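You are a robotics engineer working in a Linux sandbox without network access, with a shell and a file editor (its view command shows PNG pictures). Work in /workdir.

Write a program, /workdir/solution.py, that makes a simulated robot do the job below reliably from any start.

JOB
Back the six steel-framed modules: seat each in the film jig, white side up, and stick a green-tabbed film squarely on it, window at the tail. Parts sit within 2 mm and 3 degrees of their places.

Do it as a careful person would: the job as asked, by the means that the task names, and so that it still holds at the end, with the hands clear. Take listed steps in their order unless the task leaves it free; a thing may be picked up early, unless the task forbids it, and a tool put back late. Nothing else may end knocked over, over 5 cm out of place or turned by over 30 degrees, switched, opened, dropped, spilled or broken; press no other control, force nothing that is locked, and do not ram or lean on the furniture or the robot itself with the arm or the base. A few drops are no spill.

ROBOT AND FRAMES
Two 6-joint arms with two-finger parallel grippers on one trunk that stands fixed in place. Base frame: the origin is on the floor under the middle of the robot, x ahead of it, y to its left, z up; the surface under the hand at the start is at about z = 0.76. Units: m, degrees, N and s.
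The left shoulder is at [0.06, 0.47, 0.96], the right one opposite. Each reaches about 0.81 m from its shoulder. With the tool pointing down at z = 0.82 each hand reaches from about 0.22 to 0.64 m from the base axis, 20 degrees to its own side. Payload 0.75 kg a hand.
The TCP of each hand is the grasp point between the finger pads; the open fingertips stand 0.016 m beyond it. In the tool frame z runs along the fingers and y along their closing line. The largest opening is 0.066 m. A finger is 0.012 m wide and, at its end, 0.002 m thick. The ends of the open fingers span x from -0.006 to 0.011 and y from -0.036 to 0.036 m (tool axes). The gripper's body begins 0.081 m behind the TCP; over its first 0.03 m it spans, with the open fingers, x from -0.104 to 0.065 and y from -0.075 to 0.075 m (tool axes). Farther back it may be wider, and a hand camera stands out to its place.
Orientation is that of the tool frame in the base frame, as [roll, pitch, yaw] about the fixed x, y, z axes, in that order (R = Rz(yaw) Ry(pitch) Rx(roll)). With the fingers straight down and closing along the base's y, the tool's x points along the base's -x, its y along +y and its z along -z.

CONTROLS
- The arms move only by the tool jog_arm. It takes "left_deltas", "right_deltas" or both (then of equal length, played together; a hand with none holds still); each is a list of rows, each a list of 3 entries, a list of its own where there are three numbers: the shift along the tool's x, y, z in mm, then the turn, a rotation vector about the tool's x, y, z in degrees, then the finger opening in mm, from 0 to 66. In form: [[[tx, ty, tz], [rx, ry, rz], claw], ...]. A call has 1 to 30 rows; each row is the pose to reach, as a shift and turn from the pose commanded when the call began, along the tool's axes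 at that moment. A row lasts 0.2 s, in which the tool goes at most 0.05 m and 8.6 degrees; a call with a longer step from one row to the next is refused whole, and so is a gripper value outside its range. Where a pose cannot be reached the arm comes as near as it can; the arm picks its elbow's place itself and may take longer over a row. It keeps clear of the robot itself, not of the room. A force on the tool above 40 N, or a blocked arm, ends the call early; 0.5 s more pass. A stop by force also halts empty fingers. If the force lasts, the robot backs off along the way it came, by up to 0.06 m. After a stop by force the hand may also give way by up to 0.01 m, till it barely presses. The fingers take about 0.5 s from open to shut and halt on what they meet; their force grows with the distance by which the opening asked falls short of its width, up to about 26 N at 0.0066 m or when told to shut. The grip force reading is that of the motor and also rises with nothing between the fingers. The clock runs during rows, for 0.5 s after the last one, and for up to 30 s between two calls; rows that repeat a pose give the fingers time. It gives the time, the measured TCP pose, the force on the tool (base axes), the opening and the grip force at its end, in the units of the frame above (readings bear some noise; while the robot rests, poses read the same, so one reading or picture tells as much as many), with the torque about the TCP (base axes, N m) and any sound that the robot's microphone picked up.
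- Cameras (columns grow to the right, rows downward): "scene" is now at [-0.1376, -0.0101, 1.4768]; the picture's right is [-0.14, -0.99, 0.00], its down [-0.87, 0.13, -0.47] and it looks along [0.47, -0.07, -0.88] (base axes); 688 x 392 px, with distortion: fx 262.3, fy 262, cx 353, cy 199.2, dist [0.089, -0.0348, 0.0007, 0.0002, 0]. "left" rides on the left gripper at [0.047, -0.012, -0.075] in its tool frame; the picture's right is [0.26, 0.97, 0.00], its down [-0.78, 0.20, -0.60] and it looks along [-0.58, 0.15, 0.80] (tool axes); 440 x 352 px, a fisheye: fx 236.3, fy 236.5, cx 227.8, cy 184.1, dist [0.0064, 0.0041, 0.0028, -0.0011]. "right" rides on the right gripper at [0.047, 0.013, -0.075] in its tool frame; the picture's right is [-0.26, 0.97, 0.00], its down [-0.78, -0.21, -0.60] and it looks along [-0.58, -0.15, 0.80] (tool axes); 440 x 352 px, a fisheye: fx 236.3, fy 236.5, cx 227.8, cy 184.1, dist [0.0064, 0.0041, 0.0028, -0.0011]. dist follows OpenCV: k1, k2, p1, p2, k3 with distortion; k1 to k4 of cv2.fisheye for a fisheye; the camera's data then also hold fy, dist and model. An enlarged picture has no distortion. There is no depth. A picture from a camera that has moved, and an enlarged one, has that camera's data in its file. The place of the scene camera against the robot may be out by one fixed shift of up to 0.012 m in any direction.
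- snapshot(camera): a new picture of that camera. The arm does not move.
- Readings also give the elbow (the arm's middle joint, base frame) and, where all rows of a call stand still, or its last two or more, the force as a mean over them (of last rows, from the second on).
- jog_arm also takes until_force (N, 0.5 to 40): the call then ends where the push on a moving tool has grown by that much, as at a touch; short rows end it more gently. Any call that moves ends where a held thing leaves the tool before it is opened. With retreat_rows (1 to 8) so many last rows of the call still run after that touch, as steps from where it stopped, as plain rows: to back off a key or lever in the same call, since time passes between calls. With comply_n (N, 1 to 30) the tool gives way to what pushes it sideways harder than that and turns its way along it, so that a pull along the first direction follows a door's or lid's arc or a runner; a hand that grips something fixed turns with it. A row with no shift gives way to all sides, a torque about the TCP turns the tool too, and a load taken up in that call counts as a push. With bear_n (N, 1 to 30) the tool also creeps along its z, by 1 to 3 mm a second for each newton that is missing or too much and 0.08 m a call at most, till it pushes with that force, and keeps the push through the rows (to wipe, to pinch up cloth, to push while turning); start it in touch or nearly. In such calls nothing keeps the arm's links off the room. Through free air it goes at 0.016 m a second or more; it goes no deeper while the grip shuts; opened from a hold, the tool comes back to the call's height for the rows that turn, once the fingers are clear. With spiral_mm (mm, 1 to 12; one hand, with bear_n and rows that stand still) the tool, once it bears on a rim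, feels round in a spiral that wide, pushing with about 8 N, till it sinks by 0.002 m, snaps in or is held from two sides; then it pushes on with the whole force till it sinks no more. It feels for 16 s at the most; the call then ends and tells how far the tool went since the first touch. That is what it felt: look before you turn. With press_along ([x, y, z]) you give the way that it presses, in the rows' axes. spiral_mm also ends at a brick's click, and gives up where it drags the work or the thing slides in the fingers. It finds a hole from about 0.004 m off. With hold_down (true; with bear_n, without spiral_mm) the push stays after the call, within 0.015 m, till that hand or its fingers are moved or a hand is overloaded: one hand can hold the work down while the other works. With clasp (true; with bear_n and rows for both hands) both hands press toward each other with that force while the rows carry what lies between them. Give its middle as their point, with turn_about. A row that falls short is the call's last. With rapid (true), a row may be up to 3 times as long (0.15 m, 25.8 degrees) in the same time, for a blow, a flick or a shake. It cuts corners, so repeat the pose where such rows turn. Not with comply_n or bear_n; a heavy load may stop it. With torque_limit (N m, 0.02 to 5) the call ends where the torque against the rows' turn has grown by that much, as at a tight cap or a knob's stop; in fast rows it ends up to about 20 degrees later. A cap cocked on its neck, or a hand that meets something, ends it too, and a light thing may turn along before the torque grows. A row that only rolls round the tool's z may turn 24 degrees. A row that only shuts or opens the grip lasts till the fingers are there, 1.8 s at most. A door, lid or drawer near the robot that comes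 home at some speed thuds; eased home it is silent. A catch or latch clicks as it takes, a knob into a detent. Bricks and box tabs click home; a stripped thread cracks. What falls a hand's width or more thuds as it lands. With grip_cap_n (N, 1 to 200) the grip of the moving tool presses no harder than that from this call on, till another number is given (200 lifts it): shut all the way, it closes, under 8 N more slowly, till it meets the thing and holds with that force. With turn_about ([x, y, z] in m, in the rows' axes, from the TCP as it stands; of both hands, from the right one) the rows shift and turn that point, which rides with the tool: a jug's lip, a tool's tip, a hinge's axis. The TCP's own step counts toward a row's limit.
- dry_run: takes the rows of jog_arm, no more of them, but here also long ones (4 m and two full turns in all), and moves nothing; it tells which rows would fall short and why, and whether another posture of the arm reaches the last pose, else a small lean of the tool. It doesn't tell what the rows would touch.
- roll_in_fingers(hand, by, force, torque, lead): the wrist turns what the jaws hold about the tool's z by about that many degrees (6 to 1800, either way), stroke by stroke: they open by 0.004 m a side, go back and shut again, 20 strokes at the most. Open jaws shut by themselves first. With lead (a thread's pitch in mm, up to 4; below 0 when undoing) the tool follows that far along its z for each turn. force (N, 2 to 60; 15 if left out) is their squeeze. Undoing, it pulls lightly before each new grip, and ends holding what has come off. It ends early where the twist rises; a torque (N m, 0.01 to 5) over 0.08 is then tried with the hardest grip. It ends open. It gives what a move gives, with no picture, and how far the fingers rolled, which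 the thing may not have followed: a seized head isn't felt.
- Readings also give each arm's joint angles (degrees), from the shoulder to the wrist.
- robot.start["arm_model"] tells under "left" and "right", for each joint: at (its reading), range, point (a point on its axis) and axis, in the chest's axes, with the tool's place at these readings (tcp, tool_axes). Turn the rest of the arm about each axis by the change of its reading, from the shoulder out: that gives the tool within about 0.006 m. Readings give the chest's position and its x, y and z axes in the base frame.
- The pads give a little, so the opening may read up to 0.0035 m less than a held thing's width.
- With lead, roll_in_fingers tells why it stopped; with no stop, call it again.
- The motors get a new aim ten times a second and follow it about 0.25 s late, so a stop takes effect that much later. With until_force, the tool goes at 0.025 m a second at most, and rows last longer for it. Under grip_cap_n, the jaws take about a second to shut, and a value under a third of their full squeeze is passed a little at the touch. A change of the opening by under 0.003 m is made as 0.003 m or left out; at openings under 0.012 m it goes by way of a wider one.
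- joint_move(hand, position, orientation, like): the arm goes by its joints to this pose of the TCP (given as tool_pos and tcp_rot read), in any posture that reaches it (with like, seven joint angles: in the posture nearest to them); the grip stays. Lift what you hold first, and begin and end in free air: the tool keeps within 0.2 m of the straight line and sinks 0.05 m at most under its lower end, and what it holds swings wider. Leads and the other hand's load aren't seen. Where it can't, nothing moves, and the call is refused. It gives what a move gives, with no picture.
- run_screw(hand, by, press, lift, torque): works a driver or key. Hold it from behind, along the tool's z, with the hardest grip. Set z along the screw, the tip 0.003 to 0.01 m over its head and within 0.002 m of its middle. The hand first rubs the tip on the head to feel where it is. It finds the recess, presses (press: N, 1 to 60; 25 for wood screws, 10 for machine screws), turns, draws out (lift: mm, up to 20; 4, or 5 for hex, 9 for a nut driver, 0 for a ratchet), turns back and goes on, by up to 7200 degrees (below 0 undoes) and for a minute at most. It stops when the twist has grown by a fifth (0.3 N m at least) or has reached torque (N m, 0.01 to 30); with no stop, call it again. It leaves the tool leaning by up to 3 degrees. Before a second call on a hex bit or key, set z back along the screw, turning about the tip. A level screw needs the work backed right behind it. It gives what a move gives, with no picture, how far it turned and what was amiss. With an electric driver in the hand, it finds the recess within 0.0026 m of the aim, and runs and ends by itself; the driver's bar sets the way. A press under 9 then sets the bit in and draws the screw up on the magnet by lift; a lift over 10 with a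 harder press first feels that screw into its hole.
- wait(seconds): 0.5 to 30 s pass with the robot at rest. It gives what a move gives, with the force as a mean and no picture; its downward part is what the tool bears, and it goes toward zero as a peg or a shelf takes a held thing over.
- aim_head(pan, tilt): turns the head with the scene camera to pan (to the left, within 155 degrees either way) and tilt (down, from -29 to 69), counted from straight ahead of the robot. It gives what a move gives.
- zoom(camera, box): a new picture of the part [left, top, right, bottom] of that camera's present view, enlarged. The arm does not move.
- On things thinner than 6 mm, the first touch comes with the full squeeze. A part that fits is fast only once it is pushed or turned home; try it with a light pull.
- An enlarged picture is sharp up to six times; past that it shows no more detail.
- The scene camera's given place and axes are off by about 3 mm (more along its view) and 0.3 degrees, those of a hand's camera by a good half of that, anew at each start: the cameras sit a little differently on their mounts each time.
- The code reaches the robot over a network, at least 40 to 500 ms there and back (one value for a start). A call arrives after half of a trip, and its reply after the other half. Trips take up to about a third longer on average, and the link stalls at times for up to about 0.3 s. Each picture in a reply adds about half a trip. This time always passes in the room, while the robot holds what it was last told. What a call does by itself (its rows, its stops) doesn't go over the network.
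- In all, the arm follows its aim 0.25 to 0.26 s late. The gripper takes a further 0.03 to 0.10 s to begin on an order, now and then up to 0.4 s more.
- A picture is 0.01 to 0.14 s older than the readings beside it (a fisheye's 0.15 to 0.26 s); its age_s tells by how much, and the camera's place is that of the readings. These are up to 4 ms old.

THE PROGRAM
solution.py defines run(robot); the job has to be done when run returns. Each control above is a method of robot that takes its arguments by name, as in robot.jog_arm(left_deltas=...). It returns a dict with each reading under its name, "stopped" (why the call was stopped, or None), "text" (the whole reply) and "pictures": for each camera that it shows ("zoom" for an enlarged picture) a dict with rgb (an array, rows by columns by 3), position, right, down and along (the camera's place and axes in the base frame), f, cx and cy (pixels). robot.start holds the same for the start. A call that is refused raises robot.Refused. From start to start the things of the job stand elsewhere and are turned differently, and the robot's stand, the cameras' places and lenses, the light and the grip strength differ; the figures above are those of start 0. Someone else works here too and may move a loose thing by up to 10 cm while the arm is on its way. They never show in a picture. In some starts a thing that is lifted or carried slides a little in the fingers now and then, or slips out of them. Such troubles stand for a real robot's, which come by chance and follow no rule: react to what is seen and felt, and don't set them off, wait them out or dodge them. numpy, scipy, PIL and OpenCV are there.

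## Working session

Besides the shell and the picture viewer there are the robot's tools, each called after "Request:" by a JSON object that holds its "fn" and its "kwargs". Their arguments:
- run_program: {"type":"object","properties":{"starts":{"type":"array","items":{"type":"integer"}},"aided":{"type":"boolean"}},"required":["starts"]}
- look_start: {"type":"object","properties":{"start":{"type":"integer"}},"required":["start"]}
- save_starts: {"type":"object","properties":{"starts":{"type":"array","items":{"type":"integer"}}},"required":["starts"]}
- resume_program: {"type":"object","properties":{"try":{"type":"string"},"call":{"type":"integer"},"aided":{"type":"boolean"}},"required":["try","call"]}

Start 0 reads:
time_s: 0.0
left_tool_pos: [0.3283, 0.1295, 1.0349]
left_tcp_rot: [179.3, -0.6, 179.9]
left_force: [0.1, -0.6, -0.5]
left_wrist_torque: [0.04, 0.03, 0.01]
left_gripper_width: 0.066
left_grip_force: 0.1
left_joint angles: [51.7, 15.3, 0.0, 74.4, 0.1, 91.2, 51.6]
left_elbow: [0.1451, 0.3629, 1.2342]
right_tool_pos: [0.33, -0.1233, 0.9995]
right_tcp_rot: [-179.3, -0.6, -179.8]
right_force: [-0.8, 0.7, -0.6]
right_wrist_torque: [0.02, 0.0, 0.02]
right_gripper_width: 0.066
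right_grip_force: 0.1
right_joint angles: [52.1, 17.0, 0.0, 78.8, 0.1, 85.2, 51.9]
right_elbow: [0.149, -0.356, 1.2299]
chest position: [-0.0, -0.0001, 0.9602]
chest axes: [[1.0, 0.0, 0.0], [0.0, 1.0, 0.0], [0.0, 0.0, 1.0]]
head pan, tilt: [-8.3, 61.9]
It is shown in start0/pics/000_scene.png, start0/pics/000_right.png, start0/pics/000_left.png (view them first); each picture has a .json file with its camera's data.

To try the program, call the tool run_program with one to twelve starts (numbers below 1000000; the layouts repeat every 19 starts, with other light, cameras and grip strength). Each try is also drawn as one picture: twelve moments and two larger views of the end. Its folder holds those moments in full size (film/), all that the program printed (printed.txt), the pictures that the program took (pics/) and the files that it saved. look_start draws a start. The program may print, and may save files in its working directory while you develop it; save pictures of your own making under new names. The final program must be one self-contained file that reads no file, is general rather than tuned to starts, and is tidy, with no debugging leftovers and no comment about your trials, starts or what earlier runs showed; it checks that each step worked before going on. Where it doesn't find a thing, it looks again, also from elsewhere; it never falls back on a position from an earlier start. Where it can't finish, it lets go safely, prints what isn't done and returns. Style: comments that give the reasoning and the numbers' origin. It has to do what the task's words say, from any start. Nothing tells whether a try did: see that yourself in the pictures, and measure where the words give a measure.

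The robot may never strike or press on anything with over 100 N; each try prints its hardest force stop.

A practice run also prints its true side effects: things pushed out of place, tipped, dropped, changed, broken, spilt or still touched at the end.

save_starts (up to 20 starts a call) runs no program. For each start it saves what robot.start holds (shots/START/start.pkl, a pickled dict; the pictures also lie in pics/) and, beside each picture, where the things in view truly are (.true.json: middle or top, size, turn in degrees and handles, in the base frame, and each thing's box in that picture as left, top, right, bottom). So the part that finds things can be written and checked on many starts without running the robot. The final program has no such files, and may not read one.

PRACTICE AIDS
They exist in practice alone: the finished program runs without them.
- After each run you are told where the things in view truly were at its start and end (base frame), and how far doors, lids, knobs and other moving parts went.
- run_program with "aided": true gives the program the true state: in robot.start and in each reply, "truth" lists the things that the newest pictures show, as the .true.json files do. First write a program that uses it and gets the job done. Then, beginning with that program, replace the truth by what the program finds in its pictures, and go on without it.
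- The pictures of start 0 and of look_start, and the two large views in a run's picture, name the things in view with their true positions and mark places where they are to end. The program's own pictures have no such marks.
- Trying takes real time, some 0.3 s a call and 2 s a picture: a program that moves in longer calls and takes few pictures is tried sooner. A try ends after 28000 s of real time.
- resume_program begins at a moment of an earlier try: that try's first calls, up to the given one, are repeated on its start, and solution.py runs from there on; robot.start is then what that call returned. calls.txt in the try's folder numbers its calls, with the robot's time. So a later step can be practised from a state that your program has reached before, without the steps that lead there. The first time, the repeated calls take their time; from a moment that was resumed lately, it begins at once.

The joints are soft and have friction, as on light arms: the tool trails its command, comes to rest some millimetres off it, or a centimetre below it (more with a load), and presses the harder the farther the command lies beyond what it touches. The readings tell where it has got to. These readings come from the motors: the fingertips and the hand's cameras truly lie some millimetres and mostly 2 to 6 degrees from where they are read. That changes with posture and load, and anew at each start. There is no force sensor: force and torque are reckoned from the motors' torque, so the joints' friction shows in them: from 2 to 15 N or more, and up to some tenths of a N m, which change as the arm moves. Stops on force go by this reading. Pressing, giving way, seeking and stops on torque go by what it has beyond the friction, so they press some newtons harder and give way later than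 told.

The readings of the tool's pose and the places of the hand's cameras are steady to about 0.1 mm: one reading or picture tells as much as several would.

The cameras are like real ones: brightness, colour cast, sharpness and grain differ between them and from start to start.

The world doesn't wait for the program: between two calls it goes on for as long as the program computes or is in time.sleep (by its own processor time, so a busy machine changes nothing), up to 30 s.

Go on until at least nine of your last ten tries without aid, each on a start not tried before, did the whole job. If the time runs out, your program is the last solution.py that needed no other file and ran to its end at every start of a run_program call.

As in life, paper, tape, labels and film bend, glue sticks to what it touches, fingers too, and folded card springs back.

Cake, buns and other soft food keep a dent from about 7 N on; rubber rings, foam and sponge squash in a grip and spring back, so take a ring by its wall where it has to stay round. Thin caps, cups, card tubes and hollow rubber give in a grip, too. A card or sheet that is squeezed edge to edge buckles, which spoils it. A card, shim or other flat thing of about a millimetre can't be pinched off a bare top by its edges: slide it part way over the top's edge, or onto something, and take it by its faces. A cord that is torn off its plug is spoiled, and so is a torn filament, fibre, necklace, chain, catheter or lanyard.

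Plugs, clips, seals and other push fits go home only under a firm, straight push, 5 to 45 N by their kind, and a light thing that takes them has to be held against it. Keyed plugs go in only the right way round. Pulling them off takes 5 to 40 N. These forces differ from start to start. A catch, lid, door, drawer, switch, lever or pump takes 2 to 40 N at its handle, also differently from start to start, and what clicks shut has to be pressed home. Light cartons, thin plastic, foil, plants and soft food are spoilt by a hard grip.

```bash
cd /workdir; ls -laR . | head -50; for f in start0/pics/*.json; do echo $f; cat $f; echo; done; nproc; free -g; python3 -c "import cv2, numpy, scipy; print(cv2.__version__, numpy.__version__, scipy.__version__)"
```

```text
.:
total 16
drwxr-xr-x  4 agent agent 4096 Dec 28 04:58 .
drwxr-xr-x 22 root  root  4096 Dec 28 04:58 ..
drwxr-xr-x  2 agent agent 4096 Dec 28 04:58 pics
drwxr-xr-x  3 agent agent 4096 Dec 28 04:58 start0

./pics:
total 8
drwxr-xr-x 2 agent agent 4096 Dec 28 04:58 .
drwxr-xr-x 4 agent agent 4096 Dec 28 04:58 ..

./start0:
total 12
drwxr-xr-x 3 agent agent 4096 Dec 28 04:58 .
drwxr-xr-x 4 agent agent 4096 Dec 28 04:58 ..
drwxr-xr-x 2 agent agent 4096 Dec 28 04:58 pics

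./start0/pics:
total 924
drwxr-xr-x 2 agent agent   4096 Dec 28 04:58 .
drwxr-xr-x 3 agent agent   4096 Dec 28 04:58 ..
-rw-r--r-- 1 agent agent    273 Jan  1  1970 000_left.json
-rw-r--r-- 1 agent agent 256619 Jan  1  1970 000_left.png
-rw-r--r-- 1 agent agent    275 Jan  1  1970 000_right.json
-rw-r--r-- 1 agent agent 270920 Jan  1  1970 000_right.png
-rw-r--r-- 1 agent agent    278 Jan  1  1970 000_scene.json
-rw-r--r-- 1 agent agent 389175 Jan  1  1970 000_scene.png
start0/pics/000_left.json
{"position": [0.2817, 0.1167, 1.1101], "right": [-0.2553, 0.9668, 0.0142], "down": [0.7814, 0.1977, 0.5919], "along": [0.5694, 0.1622, -0.806], "f": 236.3, "cx": 227.8, "cy": 184.1, "fy": 236.5, "dist": [0.0064, 0.0041, 0.0028, -0.0011], "model": "fisheye", "age_s": 0.236}
start0/pics/000_right.json
{"position": [0.283, -0.1103, 1.0755], "right": [0.2518, 0.9676, -0.0151], "down": [0.7821, -0.1943, 0.5922], "along": [0.5701, -0.161, -0.8056], "f": 236.3, "cx": 227.8, "cy": 184.1, "fy": 236.5, "dist": [0.0064, 0.0041, 0.0028, -0.0011], "model": "fisheye", "age_s": 0.203}
start0/pics/000_scene.json
{"position": [-0.1376, -0.0101, 1.4768], "right": [-0.1445, -0.9895, 0.0], "down": [-0.8728, 0.1275, -0.4711], "along": [0.4661, -0.0681, -0.8821], "f": 262.3, "cx": 353.0, "cy": 199.2, "fy": 262.0, "dist": [0.089, -0.0348, 0.0007, 0.0002, 0], "model": "radial", "age_s": 0.022}
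2
               total        used        free      shared  buff/cache   available
Mem:               3           0           3           0           0           3
Swap:              0           0           0
4.12.0 2.3.5 1.16.1
```

View /workdir/start0/pics/000_scene.png

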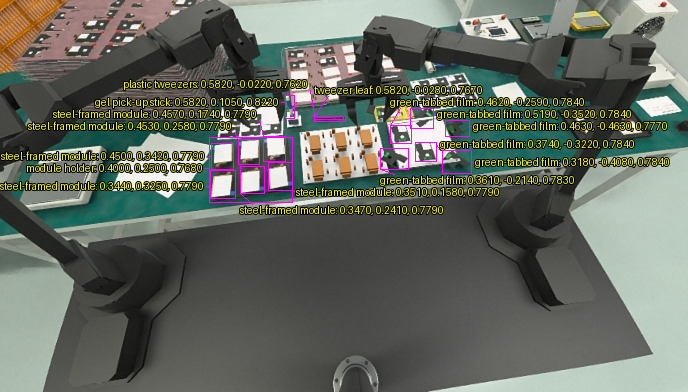

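View /workdir/start0/pics/000_right.png

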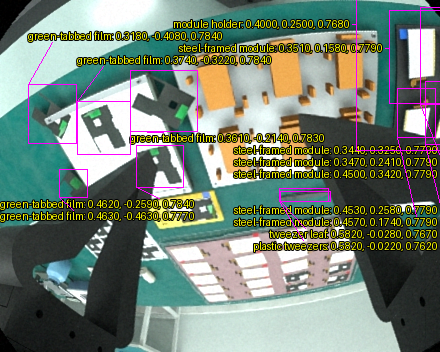

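View /workdir/start0/pics/000_left.png

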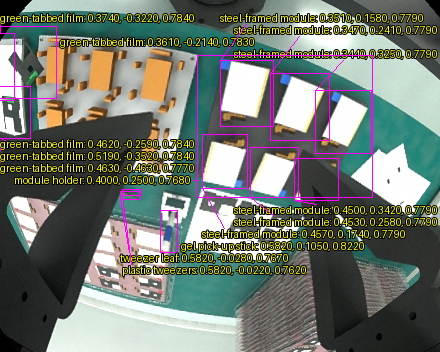

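Request:
{"fn": "save_starts", "kwargs": {"starts": [0,1,2,3,4,5,6,7,8,9,10,11,12,13,14,15,16,17,18]}}

```text
shots/0: start.pkl, pics/000_scene.true.json, pics/000_right.true.json, pics/000_left.true.json
shots/1: start.pkl, pics/000_scene.true.json, pics/000_right.true.json, pics/000_left.true.json
shots/2: start.pkl, pics/000_scene.true.json, pics/000_right.true.json, pics/000_left.true.json
shots/3: start.pkl, pics/000_scene.true.json, pics/000_right.true.json, pics/000_left.true.json
shots/4: start.pkl, pics/000_scene.true.json, pics/000_right.true.json, pics/000_left.true.json
shots/5: start.pkl, pics/000_scene.true.json, pics/000_right.true.json, pics/000_left.true.json
shots/6: start.pkl, pics/000_scene.true.json, pics/000_right.true.json, pics/000_left.true.json
shots/7: start.pkl, pics/000_scene.true.json, pics/000_right.true.json, pics/000_left.true.json
shots/8: start.pkl, pics/000_scene.true.json, pics/000_right.true.json, pics/000_left.true.json
shots/9: start.pkl, pics/000_scene.true.json, pics/000_right.true.json, pics/000_left.true.json
shots/10: start.pkl, pics/000_scene.true.json, pics/000_right.true.json, pics/000_left.true.json
shots/11: start.pkl, pics/000_scene.true.json, pics/000_right.true.json, pics/000_left.true.json
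shots/12: start.pkl, pics/000_scene.true.json, pics/000_right.true.json, pics/000_left.true.json
shots/13: start.pkl, pics/000_scene.true.json, pics/000_right.true.json, pics/000_left.true.json
shots/14: start.pkl, pics/000_scene.true.json, pics/000_right.true.json, pics/000_left.true.json
shots/15: start.pkl, pics/000_scene.true.json, pics/000_right.true.json, pics/000_left.true.json
shots/16: start.pkl, pics/000_scene.true.json, pics/000_right.true.json, pics/000_left.true.json
shots/17: start.pkl, pics/000_scene.true.json, pics/000_right.true.json, pics/000_left.true.json
shots/18: start.pkl, pics/000_scene.true.json, pics/000_right.true.json, pics/000_left.true.json
```

Request:
{"fn": "look_start", "kwargs": {"start": 1}}

```text
time_s: 0.0
left_tool_pos: [0.2838, 0.0498, 1.0597]
left_tcp_rot: [179.2, -0.5, 179.7]
left_force: [0.7, -0.8, -0.9]
left_wrist_torque: [-0.04, -0.03, 0.01]
left_gripper_width: 0.066
left_grip_force: 0.0
left_joint angles: [61.9, 25.9, 0.0, 53.4, 0.1, 101.7, 61.6]
left_elbow: [0.1469, 0.3072, 1.204]
right_tool_pos: [0.3734, -0.185, 1.0176]
right_tcp_rot: [-179.3, -0.7, -179.8]
right_force: [0.9, 0.6, 0.0]
right_wrist_torque: [0.03, -0.07, 0.06]
right_gripper_width: 0.066
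right_grip_force: 0.1
right_joint angles: [42.3, 13.5, 0.0, 80.4, 0.0, 87.1, 42.0]
right_elbow: [0.1549, -0.3842, 1.238]
chest position: [0.0, -0.0001, 0.96]
chest axes: [[1.0, 0.0, 0.0], [0.0, 1.0, 0.0], [0.0, 0.0, 1.0]]
head pan, tilt: [-3.4, 58.9]
pictures: runs/002_start1/pics/000_scene.png, runs/002_start1/pics/000_right.png, runs/002_start1/pics/000_left.png
```

```bash
cd /workdir; cat shots/0/pics/000_scene.true.json; echo; ls shots/0/pics; python3 -c "
import pickle
d=pickle.load(open('shots/0/start.pkl','rb'))
for k,v in d.items():
    if k=='pictures':
        for c,p in v.items(): print(c,{a:(b if a!='rgb' else b.shape) for a,b in p.items()})
    else: print(k,v)
"
```

```text
{"time_s": 0.0, "things": [{"name": "steel-framed module", "centre": [0.344, 0.325, 0.779], "size": [0.094, 0.067, 0.003], "yaw": -1.0, "tilt": 0, "foot_top_z": [0.777, 0.78], "box": [210, 170, 235, 198]}, {"name": "green-tabbed film", "centre": [0.361, -0.214, 0.783], "size": [0.073, 0.054, 0.019], "yaw": -136.0, "tilt": 5, "foot_top_z": [0.77, 0.796], "box": [380, 148, 408, 169]}, {"name": "steel-framed module", "centre": [0.347, 0.241, 0.779], "size": [0.094, 0.067, 0.003], "yaw": 0.0, "tilt": 0, "foot_top_z": [0.777, 0.78], "box": [240, 166, 264, 193]}, {"name": "green-tabbed film", "centre": [0.374, -0.322, 0.784], "size": [0.073, 0.054, 0.019], "yaw": 0.0, "tilt": 0, "foot_top_z": [0.774, 0.793], "box": [415, 142, 436, 161]}, {"name": "steel-framed module", "centre": [0.351, 0.158, 0.779], "size": [0.094, 0.067, 0.003], "yaw": 5.0, "tilt": 0, "foot_top_z": [0.777, 0.78], "box": [268, 162, 292, 190]}, {"name": "green-tabbed film", "centre": [0.318, -0.408, 0.784], "size": [0.073, 0.054, 0.019], "yaw": -146.0, "tilt": 0, "foot_top_z": [0.775, 0.794], "box": [442, 150, 471, 173]},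 {"name": "steel-framed module", "centre": [0.45, 0.342, 0.779], "size": [0.094, 0.067, 0.003], "yaw": -177.0, "tilt": 0, "foot_top_z": [0.777, 0.78], "box": [211, 143, 233, 169]}, {"name": "green-tabbed film", "centre": [0.462, -0.259, 0.784], "size": [0.073, 0.054, 0.019], "yaw": 0.0, "tilt": 0, "foot_top_z": [0.774, 0.793], "box": [390, 125, 411, 143]}, {"name": "steel-framed module", "centre": [0.453, 0.258, 0.779], "size": [0.094, 0.067, 0.003], "yaw": 179.0, "tilt": 0, "foot_top_z": [0.777, 0.78], "box": [238, 139, 259, 164]}, {"name": "green-tabbed film", "centre": [0.519, -0.352, 0.784], "size": [0.073, 0.054, 0.019], "yaw": 118.0, "tilt": 1, "foot_top_z": [0.775, 0.794], "box": [410, 108, 433, 128]}, {"name": "steel-framed module", "centre": [0.457, 0.174, 0.779], "size": [0.094, 0.067, 0.003], "yaw": -178.0, "tilt": 0, "foot_top_z": [0.777, 0.78], "box": [263, 136, 285, 161]}, {"name": "green-tabbed film", "centre": [0.463, -0.463, 0.777], "size": [0.073, 0.054, 0.019], "yaw": -65.0, "tilt": 10, "foot_top_z": [0.76, 0.794], "box": [445, 120, 469, 136]}, {"name": "module holder", "centre": [0.4, 0.25, 0.768], "size": [0.244, 0.208, 0.017], "yaw": -88.0, "tilt": 0, "foot_top_z": [0.76, 0.777], "box": [209, 137, 292, 202]}, {"name": "gel pick-up stick", "centre": [0.582, 0.105, 0.822], "size": [0.012, 0.012, 0.108], "yaw": 90.0, "tilt": 0, "foot_top_z": [0.768, 0.876], "box": [285, 95, 294, 118]}, {"name": "tweezer leaf", "centre": [0.582, -0.028, 0.767], "moves": "turns", "axis": [1.0, 0.0, 0.0], "pivot": [0.582, -0.076, 0.763], "now": 5.0, "shut_open": [5.0, 0.0], "box": [314, 116, 343, 119]}, {"name": "plastic tweezers", "centre": [0.582, -0.022, 0.762], "size": [0.115, 0.011, 0.004], "yaw": 90.0, "tilt": 0, "foot_top_z": [0.76, 0.764], "box": [314, 116, 345, 121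]}]}
000_left.json
000_left.png
000_left.true.json
000_right.json
000_right.png
000_right.true.json
000_scene.json
000_scene.png
000_scene.true.json
stopped None
text time_s: 0.0
left_tool_pos: [0.3283, 0.1295, 1.0349]
left_tcp_rot: [179.3, -0.6, 179.9]
left_force: [0.1, -0.6, -0.5]
left_wrist_torque: [0.04, 0.03, 0.01]
left_gripper_width: 0.066
left_grip_force: 0.1
left_joint angles: [51.7, 15.3, 0.0, 74.4, 0.1, 91.2, 51.6]
left_elbow: [0.1451, 0.3629, 1.2342]
right_tool_pos: [0.33, -0.1233, 0.9995]
right_tcp_rot: [-179.3, -0.6, -179.8]
right_force: [-0.8, 0.7, -0.6]
right_wrist_torque: [0.02, 0.0, 0.02]
right_gripper_width: 0.066
right_grip_force: 0.1
right_joint angles: [52.1, 17.0, 0.0, 78.8, 0.1, 85.2, 51.9]
right_elbow: [0.149, -0.356, 1.2299]
chest position: [-0.0, -0.0001, 0.9602]
chest axes: [[1.0, 0.0, 0.0], [0.0, 1.0, 0.0], [0.0, 0.0, 1.0]]
head pan, tilt: [-8.3, 61.9]
time_s 0.0
left_tool_pos [0.3283, 0.1295, 1.0349]
left_tcp_rot [179.3, -0.6, 179.9]
left_force [0.1, -0.6, -0.5]
left_wrist_torque [0.04, 0.03, 0.01]
left_gripper_width 0.066
left_grip_force 0.1
left_joint angles [51.7, 15.3, 0.0, 74.4, 0.1, 91.2, 51.6]
left_elbow [0.1451, 0.3629, 1.2342]
right_tool_pos [0.33, -0.1233, 0.9995]
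right_tcp_rot [-179.3, -0.6, -179.8]
right_force [-0.8, 0.7, -0.6]
right_wrist_torque [0.02, 0.0, 0.02]
right_gripper_width 0.066
right_grip_force 0.1
right_joint angles [52.1, 17.0, 0.0, 78.8, 0.1, 85.2, 51.9]
right_elbow [0.149, -0.356, 1.2299]
chest position [-0.0, -0.0001, 0.9602]
chest axes [[1.0, 0.0, 0.0], [0.0, 1.0, 0.0], [0.0, 0.0, 1.0]]
head pan, tilt [-8.3, 61.9]
scene {'position': array([-0.1376, -0.0101,  1.4768]), 'right': array([-0.1445, -0.9895,  0.    ]), 'down': array([-0.8728,  0.1275, -0.4711]), 'along': array([ 0.4661, -0.0681, -0.8821]), 'f': 262.3, 'cx': 353.0, 'cy': 199.2, 'fy': 262.0, 'dist': array([ 0.089 , -0.0348,  0.0007,  0.0002,  0.    ]), 'model': 'radial', 'age_s': 0.022, 'rgb': (392, 688, 3)}
right {'position': array([ 0.283 , -0.1103,  1.0755]), 'right': array([ 0.2518,  0.9676, -0.0151]), 'down': array([ 0.7821, -0.1943,  0.5922]), 'along': array([ 0.5701, -0.161 , -0.8056]), 'f': 236.3, 'cx': 227.8, 'cy': 184.1, 'fy': 236.5, 'dist': array([ 0.0064,  0.0041,  0.0028, -0.0011]), 'model': 'fisheye', 'age_s': 0.203, 'rgb': (352, 440, 3)}
left {'position': array([0.2817, 0.1167, 1.1101]), 'right': array([-0.2553,  0.9668,  0.0142]), 'down': array([0.7814, 0.1977, 0.5919]), 'along': array([ 0.5694,  0.1622, -0.806 ]), 'f': 236.3, 'cx': 227.8, 'cy': 184.1, 'fy': 236.5, 'dist': array([ 0.0064,  0.0041,  0.0028, -0.0011]), 'model': 'fisheye', 'age_s': 0.236, 'rgb': (352, 440, 3)}
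arm_model {'left': {'at': [51.74, 15.33, 0.0, 74.44, 0.07, 91.18, 51.56], 'range': [[-175.0, 175.0], [-104.0, 70.0], [0.0, 0.0], [2.0, 178.0], [-175.0, 175.0], [-105.0, 126.0], [-175.0, 175.0]], 'point': [[0.06, 0.47, -0.048], [0.06, 0.47, 0.0], [0.06, 0.47, 0.0], [0.1447, 0.3626, 0.2736], [0.2685, 0.2056, 0.2743], [0.3304, 0.127, 0.2747], [0.3293, 0.1283, 0.17]], 'axis': [[0.0, 0.0, -1.0], [0.7852, 0.6192, 0.0], [0.0, 0.0, 0.0], [0.7852, 0.6192, 0.0], [-0.6192, 0.7852, -0.0039], [0.7852, 0.6192, -0.0012], [0.0114, -0.0124, 0.9999]], 'slides': [False, False, False, False, False, False, False], 'tcp': [0.3283, 0.1295, 0.075], 'tool_axes': [[-0.9999, 0.0024, 0.0106], [0.0025, 0.9999, 0.0124], [-0.0106, 0.0124, -0.9999]]}, 'right': {'at': [52.08, 16.99, 0.0, 78.8, 0.07, 85.21, 51.86], 'range': [[-175.0, 175.0], [-104.0, 70.0], [0.0, 0.0], [2.0, 178.0], [-175.0, 175.0], [-105.0, 126.0], [-175.0, 175.0]], 'point': [[0.06, -0.47, -0.0481], [0.06, -0.47, 0.0], [0.06, -0.47, 0.0], [0.1489, -0.3559, 0.2695], [0.2712, -0.199, 0.2493], [0.3323, -0.1205, 0.2392], [0.3311, -0.1218, 0.1345]], 'axis': [[0.0, 0.0, 1.0], [-0.7888, 0.6146, 0.0], [0.0, 0.0, 0.0], [-0.7888, 0.6146, 0.0], [0.6115, 0.7848, -0.1009], [-0.7888, 0.6147, 0.0012], [-0.0116, -0.013, -0.9998]], 'slides': [False, False, False, False, False, False, False], 'tcp': [0.3301, -0.1231, 0.0395], 'tool_axes': [[-0.9999, -0.0029, 0.0109], [-0.003, 0.9999, -0.013], [-0.0108, -0.013, -0.9999]]}}
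```

```bash
cd /workdir; mkdir -p v; python3 -c "
import cv2
for n in ['scene','left','right']:
    im=cv2.imread(f'shots/0/pics/000_{n}.png')
    if n=='scene': im=im[30:230,170:510]; s=4
    else: s=3
    cv2.imwrite(f'v/{n}.png',cv2.resize(im,None,fx=s,fy=s,interpolation=cv2.INTER_CUBIC))
"
```

```text
(no output)
```

View /workdir/v/scene.png

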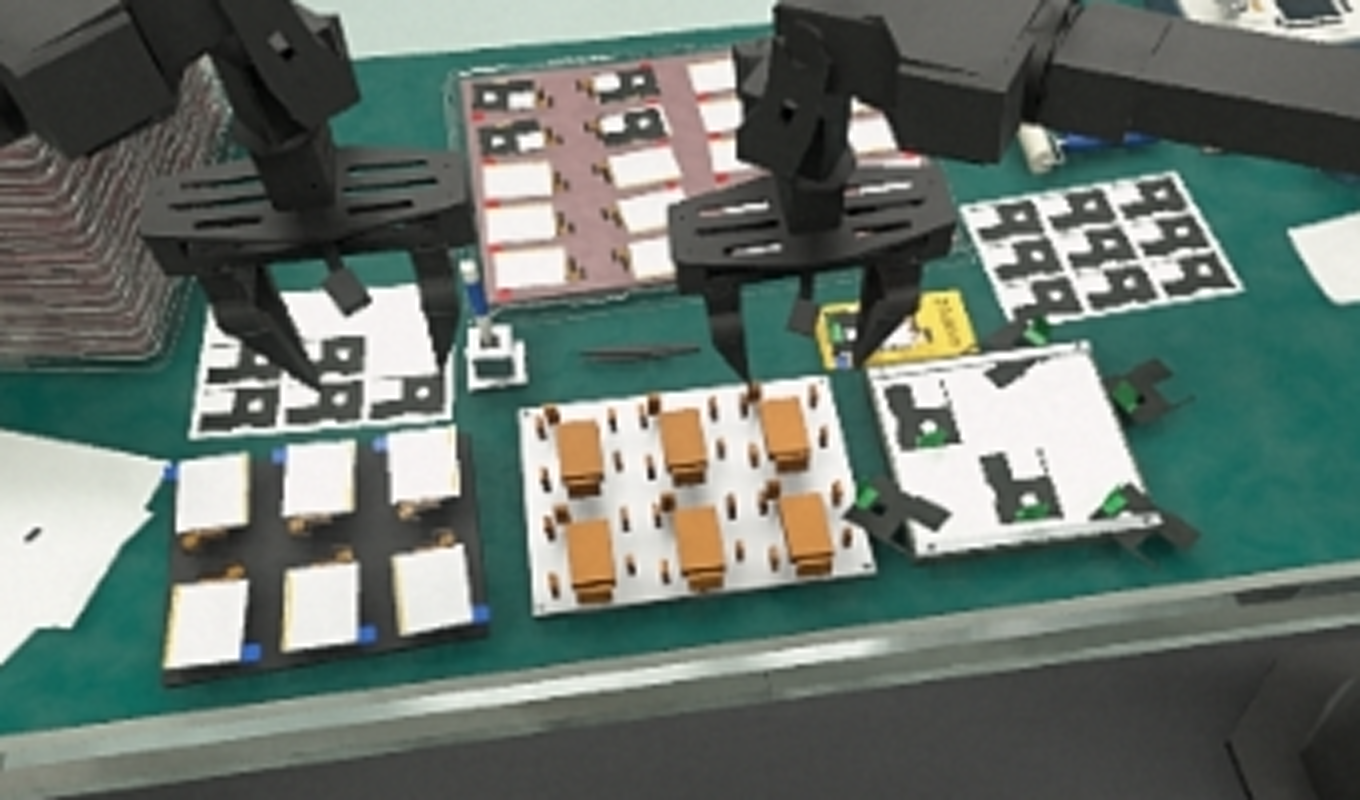

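View /workdir/v/left.png

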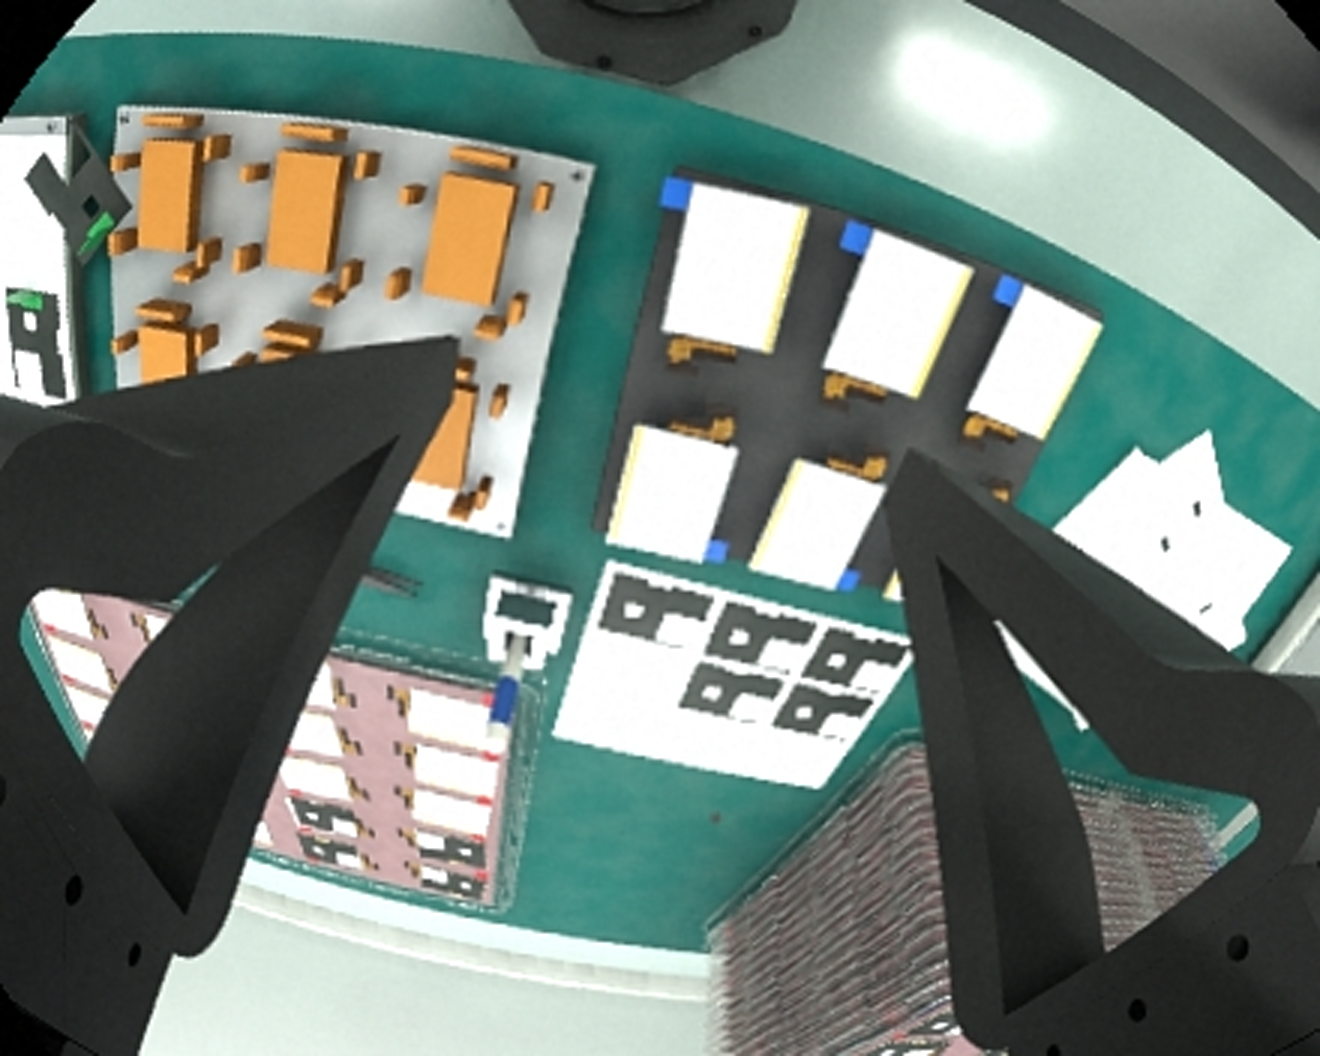

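View /workdir/v/right.png

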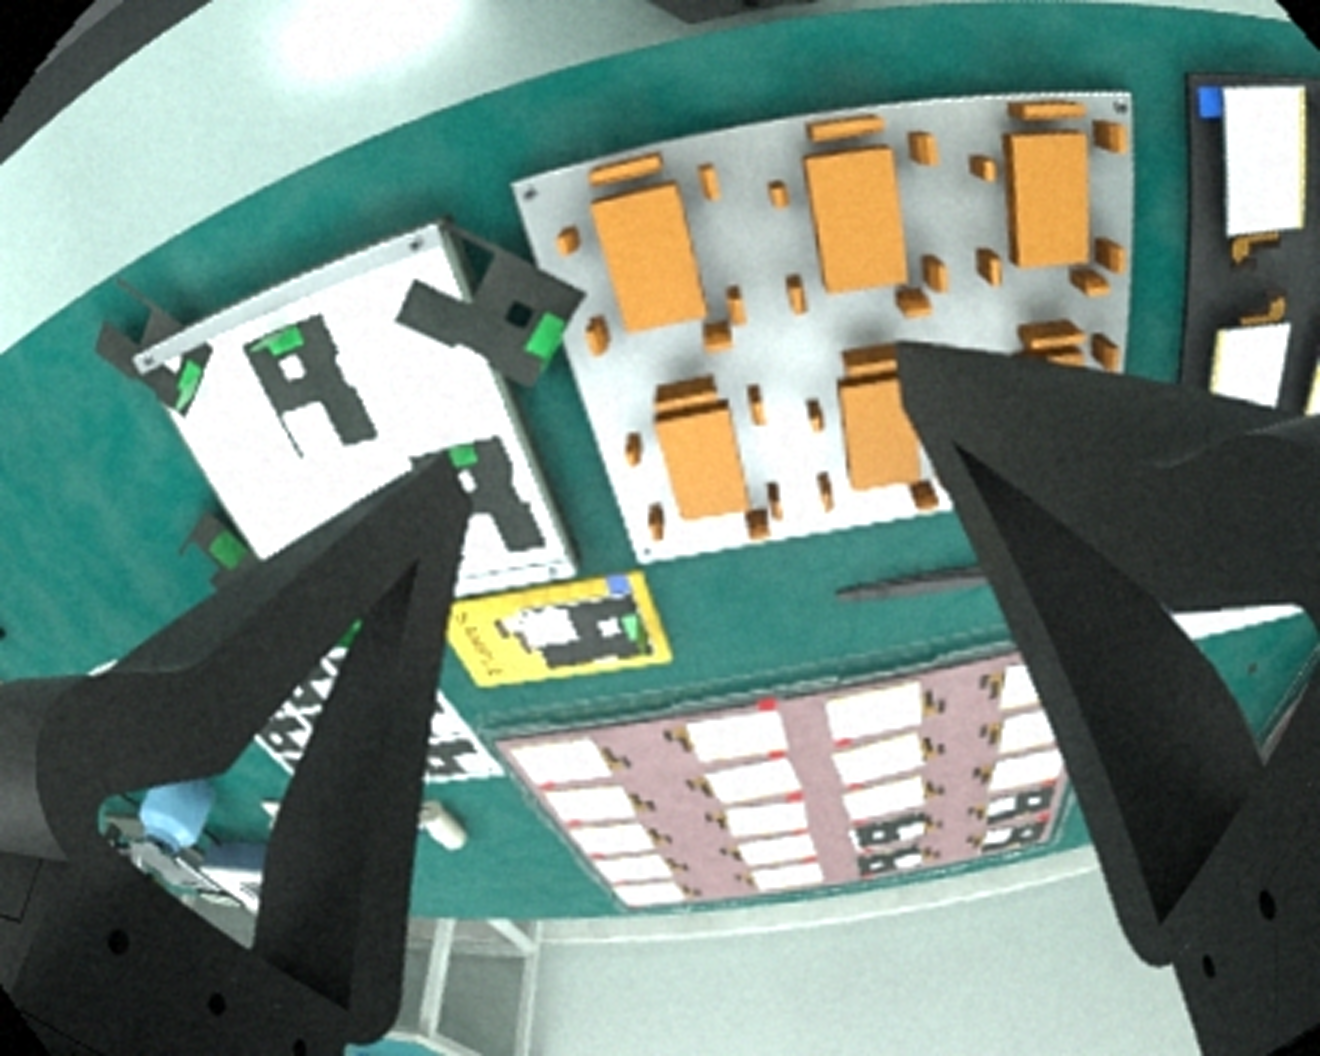

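```bash
cd /workdir; python3 -c "
import json
for s in range(19):
    T={}
    for c in ['scene','left','right']:
        for t in json.load(open(f'shots/{s}/pics/000_{c}.true.json'))['things']:
            T[(t['name'],tuple(t['centre']))]=t
    print('---',s)
    for k in sorted(T):
        t=T[k]
        if 'tweezer' in k[0]: continue
        print('  ',k[0][:14],t['centre'],t.get('yaw'),t.get('tilt'),t.get('foot_top_z'), t['size'] if s<2 else '')
" | head -150
python3 -c "
import cv2,numpy as np
ims=[]
for s in range(19):
    im=cv2.imread(f'/workdir/shots/{s}/pics/000_scene.png')
    im=im[50:260,150:550].copy()
    cv2.putText(im,str(s),(5,20),0,0.7,(0,0,255),2)
    ims.append(im)
ims.append(ims[0]*0)
cv2.imwrite('/workdir/v/all.png',np.vstack([np.hstack(ims[i*4:i*4+4]) for i in range(5)]))
"
```

```text
--- 0
   gel pick-up st [0.582, 0.105, 0.822] 90.0 0 [0.768, 0.876] [0.012, 0.012, 0.108]
   green-tabbed f [0.318, -0.408, 0.784] -146.0 0 [0.775, 0.794] [0.073, 0.054, 0.019]
   green-tabbed f [0.361, -0.214, 0.783] -136.0 5 [0.77, 0.796] [0.073, 0.054, 0.019]
   green-tabbed f [0.374, -0.322, 0.784] 0.0 0 [0.774, 0.793] [0.073, 0.054, 0.019]
   green-tabbed f [0.462, -0.259, 0.784] 0.0 0 [0.774, 0.793] [0.073, 0.054, 0.019]
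   green-tabbed f [0.463, -0.463, 0.777] -65.0 10 [0.76, 0.794] [0.073, 0.054, 0.019]
   green-tabbed f [0.519, -0.352, 0.784] 118.0 1 [0.775, 0.794] [0.073, 0.054, 0.019]
   module holder [0.4, 0.25, 0.768] -88.0 0 [0.76, 0.777] [0.244, 0.208, 0.017]
   steel-framed m [0.344, 0.325, 0.779] -1.0 0 [0.777, 0.78] [0.094, 0.067, 0.003]
   steel-framed m [0.347, 0.241, 0.779] 0.0 0 [0.777, 0.78] [0.094, 0.067, 0.003]
   steel-framed m [0.351, 0.158, 0.779] 5.0 0 [0.777, 0.78] [0.094, 0.067, 0.003]
   steel-framed m [0.45, 0.342, 0.779] -177.0 0 [0.777, 0.78] [0.094, 0.067, 0.003]
   steel-framed m [0.453, 0.258, 0.779] 179.0 0 [0.777, 0.78] [0.094, 0.067, 0.003]
   steel-framed m [0.457, 0.174, 0.779] -178.0 0 [0.777, 0.78] [0.094, 0.067, 0.003]
--- 1
   gel pick-up st [0.582, 0.055, 0.822] 90.0 0 [0.768, 0.876] [0.012, 0.012, 0.108]
   green-tabbed f [0.315, -0.488, 0.783] 10.0 1 [0.773, 0.793] [0.073, 0.054, 0.019]
   green-tabbed f [0.362, -0.287, 0.784] -106.0 0 [0.774, 0.793] [0.073, 0.054, 0.019]
   green-tabbed f [0.374, -0.372, 0.784] 0.0 0 [0.774, 0.793] [0.073, 0.054, 0.019]
   green-tabbed f [0.462, -0.435, 0.784] 0.0 0 [0.774, 0.793] [0.073, 0.054, 0.019]
   green-tabbed f [0.462, -0.372, 0.784] 0.0 0 [0.774, 0.793] [0.073, 0.054, 0.019]
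   green-tabbed f [0.462, -0.309, 0.784] 0.0 0 [0.774, 0.793] [0.073, 0.054, 0.019]
   module holder [0.399, 0.199, 0.768] -90.0 0 [0.76, 0.777] [0.244, 0.208, 0.017]
   steel-framed m [0.346, 0.11, 0.779] 2.0 0 [0.777, 0.78] [0.094, 0.067, 0.003]
   steel-framed m [0.346, 0.193, 0.779] -2.0 0 [0.777, 0.78] [0.094, 0.067, 0.003]
   steel-framed m [0.346, 0.277, 0.779] -4.0 0 [0.777, 0.78] [0.094, 0.067, 0.003]
   steel-framed m [0.452, 0.121, 0.779] 179.0 0 [0.777, 0.78] [0.094, 0.067, 0.003]
   steel-framed m [0.452, 0.205, 0.779] 176.0 0 [0.777, 0.78] [0.094, 0.067, 0.003]
   steel-framed m [0.453, 0.289, 0.779] -180.0 0 [0.777, 0.78] [0.094, 0.067, 0.003]
--- 2
   green-tabbed f [0.509, -0.47, 0.769] -46.0 0 [0.76, 0.779] 
   green-tabbed f [0.524, -0.322, 0.784] 0.0 0 [0.774, 0.793] 
   green-tabbed f [0.524, -0.259, 0.784] 0.0 0 [0.774, 0.793] 
   green-tabbed f [0.611, -0.44, 0.779] -91.0 16 [0.76, 0.799] 
   green-tabbed f [0.612, -0.322, 0.784] 0.0 0 [0.774, 0.793] 
   green-tabbed f [0.612, -0.259, 0.784] 0.0 0 [0.774, 0.793] 
   module holder [0.564, 0.252, 0.768] -92.0 0 [0.76, 0.777] 
   steel-framed m [0.508, 0.164, 0.779] 1.0 0 [0.777, 0.78] 
   steel-framed m [0.51, 0.247, 0.779] -4.0 0 [0.777, 0.78] 
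   steel-framed m [0.512, 0.331, 0.779] -5.0 0 [0.777, 0.78] 
   steel-framed m [0.615, 0.173, 0.779] 178.0 0 [0.777, 0.78] 
   steel-framed m [0.617, 0.257, 0.779] 175.0 0 [0.777, 0.78] 
   steel-framed m [0.619, 0.341, 0.779] 179.0 0 [0.777, 0.78] 
--- 3
   gel pick-up st [0.532, 0.205, 0.822] 90.0 0 [0.768, 0.876] 
   green-tabbed f [0.274, -0.124, 0.783] -169.0 1 [0.773, 0.794] 
   green-tabbed f [0.277, -0.345, 0.783] 175.0 2 [0.772, 0.794] 
   green-tabbed f [0.287, -0.258, 0.784] -12.0 1 [0.774, 0.794] 
   green-tabbed f [0.4, -0.33, 0.782] 5.0 26 [0.76, 0.803] 
   green-tabbed f [0.412, -0.222, 0.784] 0.0 0 [0.774, 0.793] 
   green-tabbed f [0.412, -0.159, 0.784] 0.0 0 [0.774, 0.793] 
   module holder [0.351, 0.339, 0.768] -88.0 0 [0.76, 0.777] 
   steel-framed m [0.295, 0.415, 0.779] -2.0 0 [0.777, 0.78] 
   steel-framed m [0.297, 0.331, 0.779] 0.0 0 [0.777, 0.78] 
   steel-framed m [0.3, 0.248, 0.779] 4.0 0 [0.777, 0.78] 
   steel-framed m [0.401, 0.43, 0.779] -178.0 0 [0.777, 0.78] 
   steel-framed m [0.404, 0.347, 0.779] 178.0 0 [0.777, 0.78] 
   steel-framed m [0.406, 0.263, 0.779] -179.0 0 [0.777, 0.78] 
--- 4
   fresh backing  [0.611, 0.235, 0.761] 88.0 0 [0.76, 0.761] 
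   gel pick-up st [0.632, 0.155, 0.822] 90.0 0 [0.768, 0.876] 
   green-tabbed f [0.368, -0.392, 0.783] -26.0 1 [0.773, 0.793] 
   green-tabbed f [0.389, -0.163, 0.784] 95.0 1 [0.774, 0.793] 
   green-tabbed f [0.424, -0.272, 0.784] 0.0 0 [0.774, 0.793] 
   green-tabbed f [0.49, -0.378, 0.783] 27.0 19 [0.76, 0.805] 
   green-tabbed f [0.512, -0.272, 0.784] 0.0 0 [0.774, 0.793] 
   green-tabbed f [0.512, -0.209, 0.784] 0.0 0 [0.774, 0.793] 
   module holder [0.454, 0.284, 0.768] -93.0 0 [0.76, 0.777] 
   picker stand [0.632, 0.155, 0.777] 90.0 0 [0.76, 0.794] 
   steel-framed m [0.397, 0.197, 0.779] 0.0 0 [0.777, 0.78] 
   steel-framed m [0.4, 0.28, 0.779] -5.0 0 [0.777, 0.78] 
   steel-framed m [0.404, 0.363, 0.779] -6.0 0 [0.777, 0.78] 
   steel-framed m [0.503, 0.204, 0.779] 177.0 0 [0.777, 0.78] 
   steel-framed m [0.507, 0.288, 0.779] 174.0 0 [0.777, 0.78] 
   steel-framed m [0.511, 0.371, 0.779] 178.0 0 [0.777, 0.78] 
--- 5
   fresh backing  [0.611, 0.185, 0.761] 88.0 0 [0.76, 0.761] 
   gel pick-up st [0.632, 0.105, 0.822] 90.0 0 [0.768, 0.876] 
   green-tabbed f [0.424, -0.385, 0.784] 0.0 0 [0.774, 0.793] 
   green-tabbed f [0.424, -0.322, 0.784] 0.0 0 [0.774, 0.793] 
   green-tabbed f [0.424, -0.259, 0.784] 0.0 0 [0.774, 0.793] 
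   green-tabbed f [0.512, -0.385, 0.784] 0.0 0 [0.774, 0.793] 
   green-tabbed f [0.512, -0.322, 0.784] 0.0 0 [0.774, 0.793] 
   green-tabbed f [0.572, -0.197, 0.783] 132.0 0 [0.774, 0.793] 
   module holder [0.451, 0.246, 0.768] -86.0 0 [0.76, 0.777] 
   picker stand [0.632, 0.105, 0.777] 90.0 0 [0.76, 0.794] 
   steel-framed m [0.392, 0.32, 0.779] 0.0 0 [0.777, 0.78] 
   steel-framed m [0.398, 0.236, 0.779] 2.0 0 [0.777, 0.78] 
   steel-framed m [0.404, 0.153, 0.779] 6.0 0 [0.777, 0.78] 
   steel-framed m [0.498, 0.339, 0.779] -176.0 0 [0.777, 0.78] 
   steel-framed m [0.503, 0.256, 0.779] -180.0 0 [0.777, 0.78] 
   steel-framed m [0.508, 0.172, 0.779] -177.0 0 [0.777, 0.78] 
--- 6
   fresh backing  [0.611, 0.185, 0.761] 88.0 0 [0.76, 0.761] 
   gel pick-up st [0.632, 0.105, 0.822] 90.0 0 [0.768, 0.876] 
   green-tabbed f [0.386, -0.45, 0.783] 88.0 1 [0.773, 0.794] 
   green-tabbed f [0.424, -0.322, 0.784] 0.0 0 [0.774, 0.793] 
   green-tabbed f [0.424, -0.259, 0.784] 0.0 0 [0.774, 0.793] 
   green-tabbed f [0.512, -0.322, 0.784] 0.0 0 [0.774, 0.793] 
   green-tabbed f [0.512, -0.259, 0.784] 0.0 0 [0.774, 0.793] 
   green-tabbed f [0.575, -0.442, 0.783] -37.0 1 [0.773, 0.793] 
   module holder [0.462, 0.245, 0.768] -92.0 0 [0.76, 0.777] 
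   picker stand [0.632, 0.105, 0.777] 90.0 0 [0.76, 0.794] 
   steel-framed m [0.407, 0.156, 0.779] 1.0 0 [0.777, 0.78] 
   steel-framed m [0.408, 0.24, 0.779] -4.0 0 [0.777, 0.78] 
   steel-framed m [0.411, 0.323, 0.779] -5.0 0 [0.777, 0.78] 
   steel-framed m [0.513, 0.165, 0.779] 178.0 0 [0.777, 0.78] 
   steel-framed m [0.515, 0.25, 0.779] 175.0 0 [0.777, 0.78] 
   steel-framed m [0.517, 0.333, 0.779] 179.0 0 [0.777, 0.78] 
--- 7
   gel pick-up st [0.682, 0.255, 0.822] 90.0 0 [0.768, 0.876] 
   green-tabbed f [0.431, -0.052, 0.783] 9.0 1 [0.773, 0.794] 
   green-tabbed f [0.469, -0.264, 0.784] 92.0 1 [0.774, 0.794] 
   green-tabbed f [0.474, -0.172, 0.784] 0.0 0 [0.774, 0.793] 
   green-tabbed f [0.562, -0.235, 0.784] 0.0 0 [0.774, 0.793] 
   green-tabbed f [0.562, -0.172, 0.784] 0.0 0 [0.774, 0.793] 
   green-tabbed f [0.62, -0.053, 0.783] 48.0 1 [0.773, 0.793] 
   module holder [0.498, 0.383, 0.768] -92.0 0 [0.76, 0.777] 
   steel-framed m [0.443, 0.295, 0.779] 1.0 0 [0.777, 0.78] 
   steel-framed m [0.445, 0.379, 0.779] -4.0 0 [0.777, 0.78] 
   steel-framed m [0.447, 0.462, 0.779] -5.0 0 [0.777, 0.78] 
   steel-framed m [0.549, 0.304, 0.779] 178.0 0 [0.777, 0.78] 
   steel-framed m [0.552, 0.388, 0.779] 175.0 0 [0.777, 0.78] 
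   steel-framed m [0.554, 0.471, 0.779] 179.0 0 [0.777, 0.78] 
--- 8
   fresh backing  [0.561, 0.285, 0.761] 88.0 0 [0.76, 0.761] 
   gel pick-up st [0.582, 0.205, 0.822] 90.0 0 [0.768, 0.876] 
   green-tabbed f [0.358, -0.13, 0.784] -76.0 0 [0.774, 0.793] 
   green-tabbed f [0.363, -0.34, 0.783] 116.0 2 [0.773, 0.794] 
   green-tabbed f [0.374, -0.222, 0.784] 0.0 0 [0.774, 0.793] 
   green-tabbed f [0.48, -0.116, 0.784] 15.0 1 [0.774, 0.794] 
   green-tabbed f [0.492, -0.236, 0.784] 0.0 1 [0.774, 0.794] 
   green-tabbed f [0.511, -0.326, 0.783] -163.0 1 [0.773, 0.794] 
   module holder [0.412, 0.337, 0.768] -91.0 0 [0.76, 0.777] 
   picker stand [0.582, 0.205, 0.777] 90.0 0 [0.76, 0.794] 
   steel-framed m [0.357, 0.248, 0.779] 1.0 0 [0.777, 0.78] 
   steel-framed m [0.358, 0.331, 0.779] -3.0 0 [0.777, 0.78] 
   steel-framed m [0.36, 0.415, 0.779] -5.0 0 [0.777, 0.78] 
   steel-framed m [0.463, 0.258, 0.779] 178.0 0 [0.777, 0.78] 
   steel-framed m [0.465, 0.342, 0.779] 176.0 0 [0.777, 0.78] 
   steel-framed m [0.467, 0.425, 0.779] 179.0 0 [0.777, 0.78] 
--- 9
   fresh backing  [0.611, 0.185, 0.761] 88.0 0 [0.76, 0.761] 
   fresh backing  [0.614, 0.257, 0.761] 88.0 0 [0.76, 0.761] 
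   gel pick-up st [0.632, 0.105, 0.822] 90.0 0 [0.768, 0.876] 
   green-tabbed f [0.366, -0.401, 0.783] -154.0 1 [0.773, 0.793] 
   green-tabbed f [0.367, -0.306, 0.783] 171.0 1 [0.773, 0.793] 
   green-tabbed f [0.408, -0.205, 0.784] -172.0 1 [0.774, 0.795] 
   green-tabbed f [0.512, -0.322, 0.784] 0.0 0 [0.774, 0.793] Exception ignored on flushing sys.stdout:
BrokenPipeError: [Errno 32] Broken pipe
```

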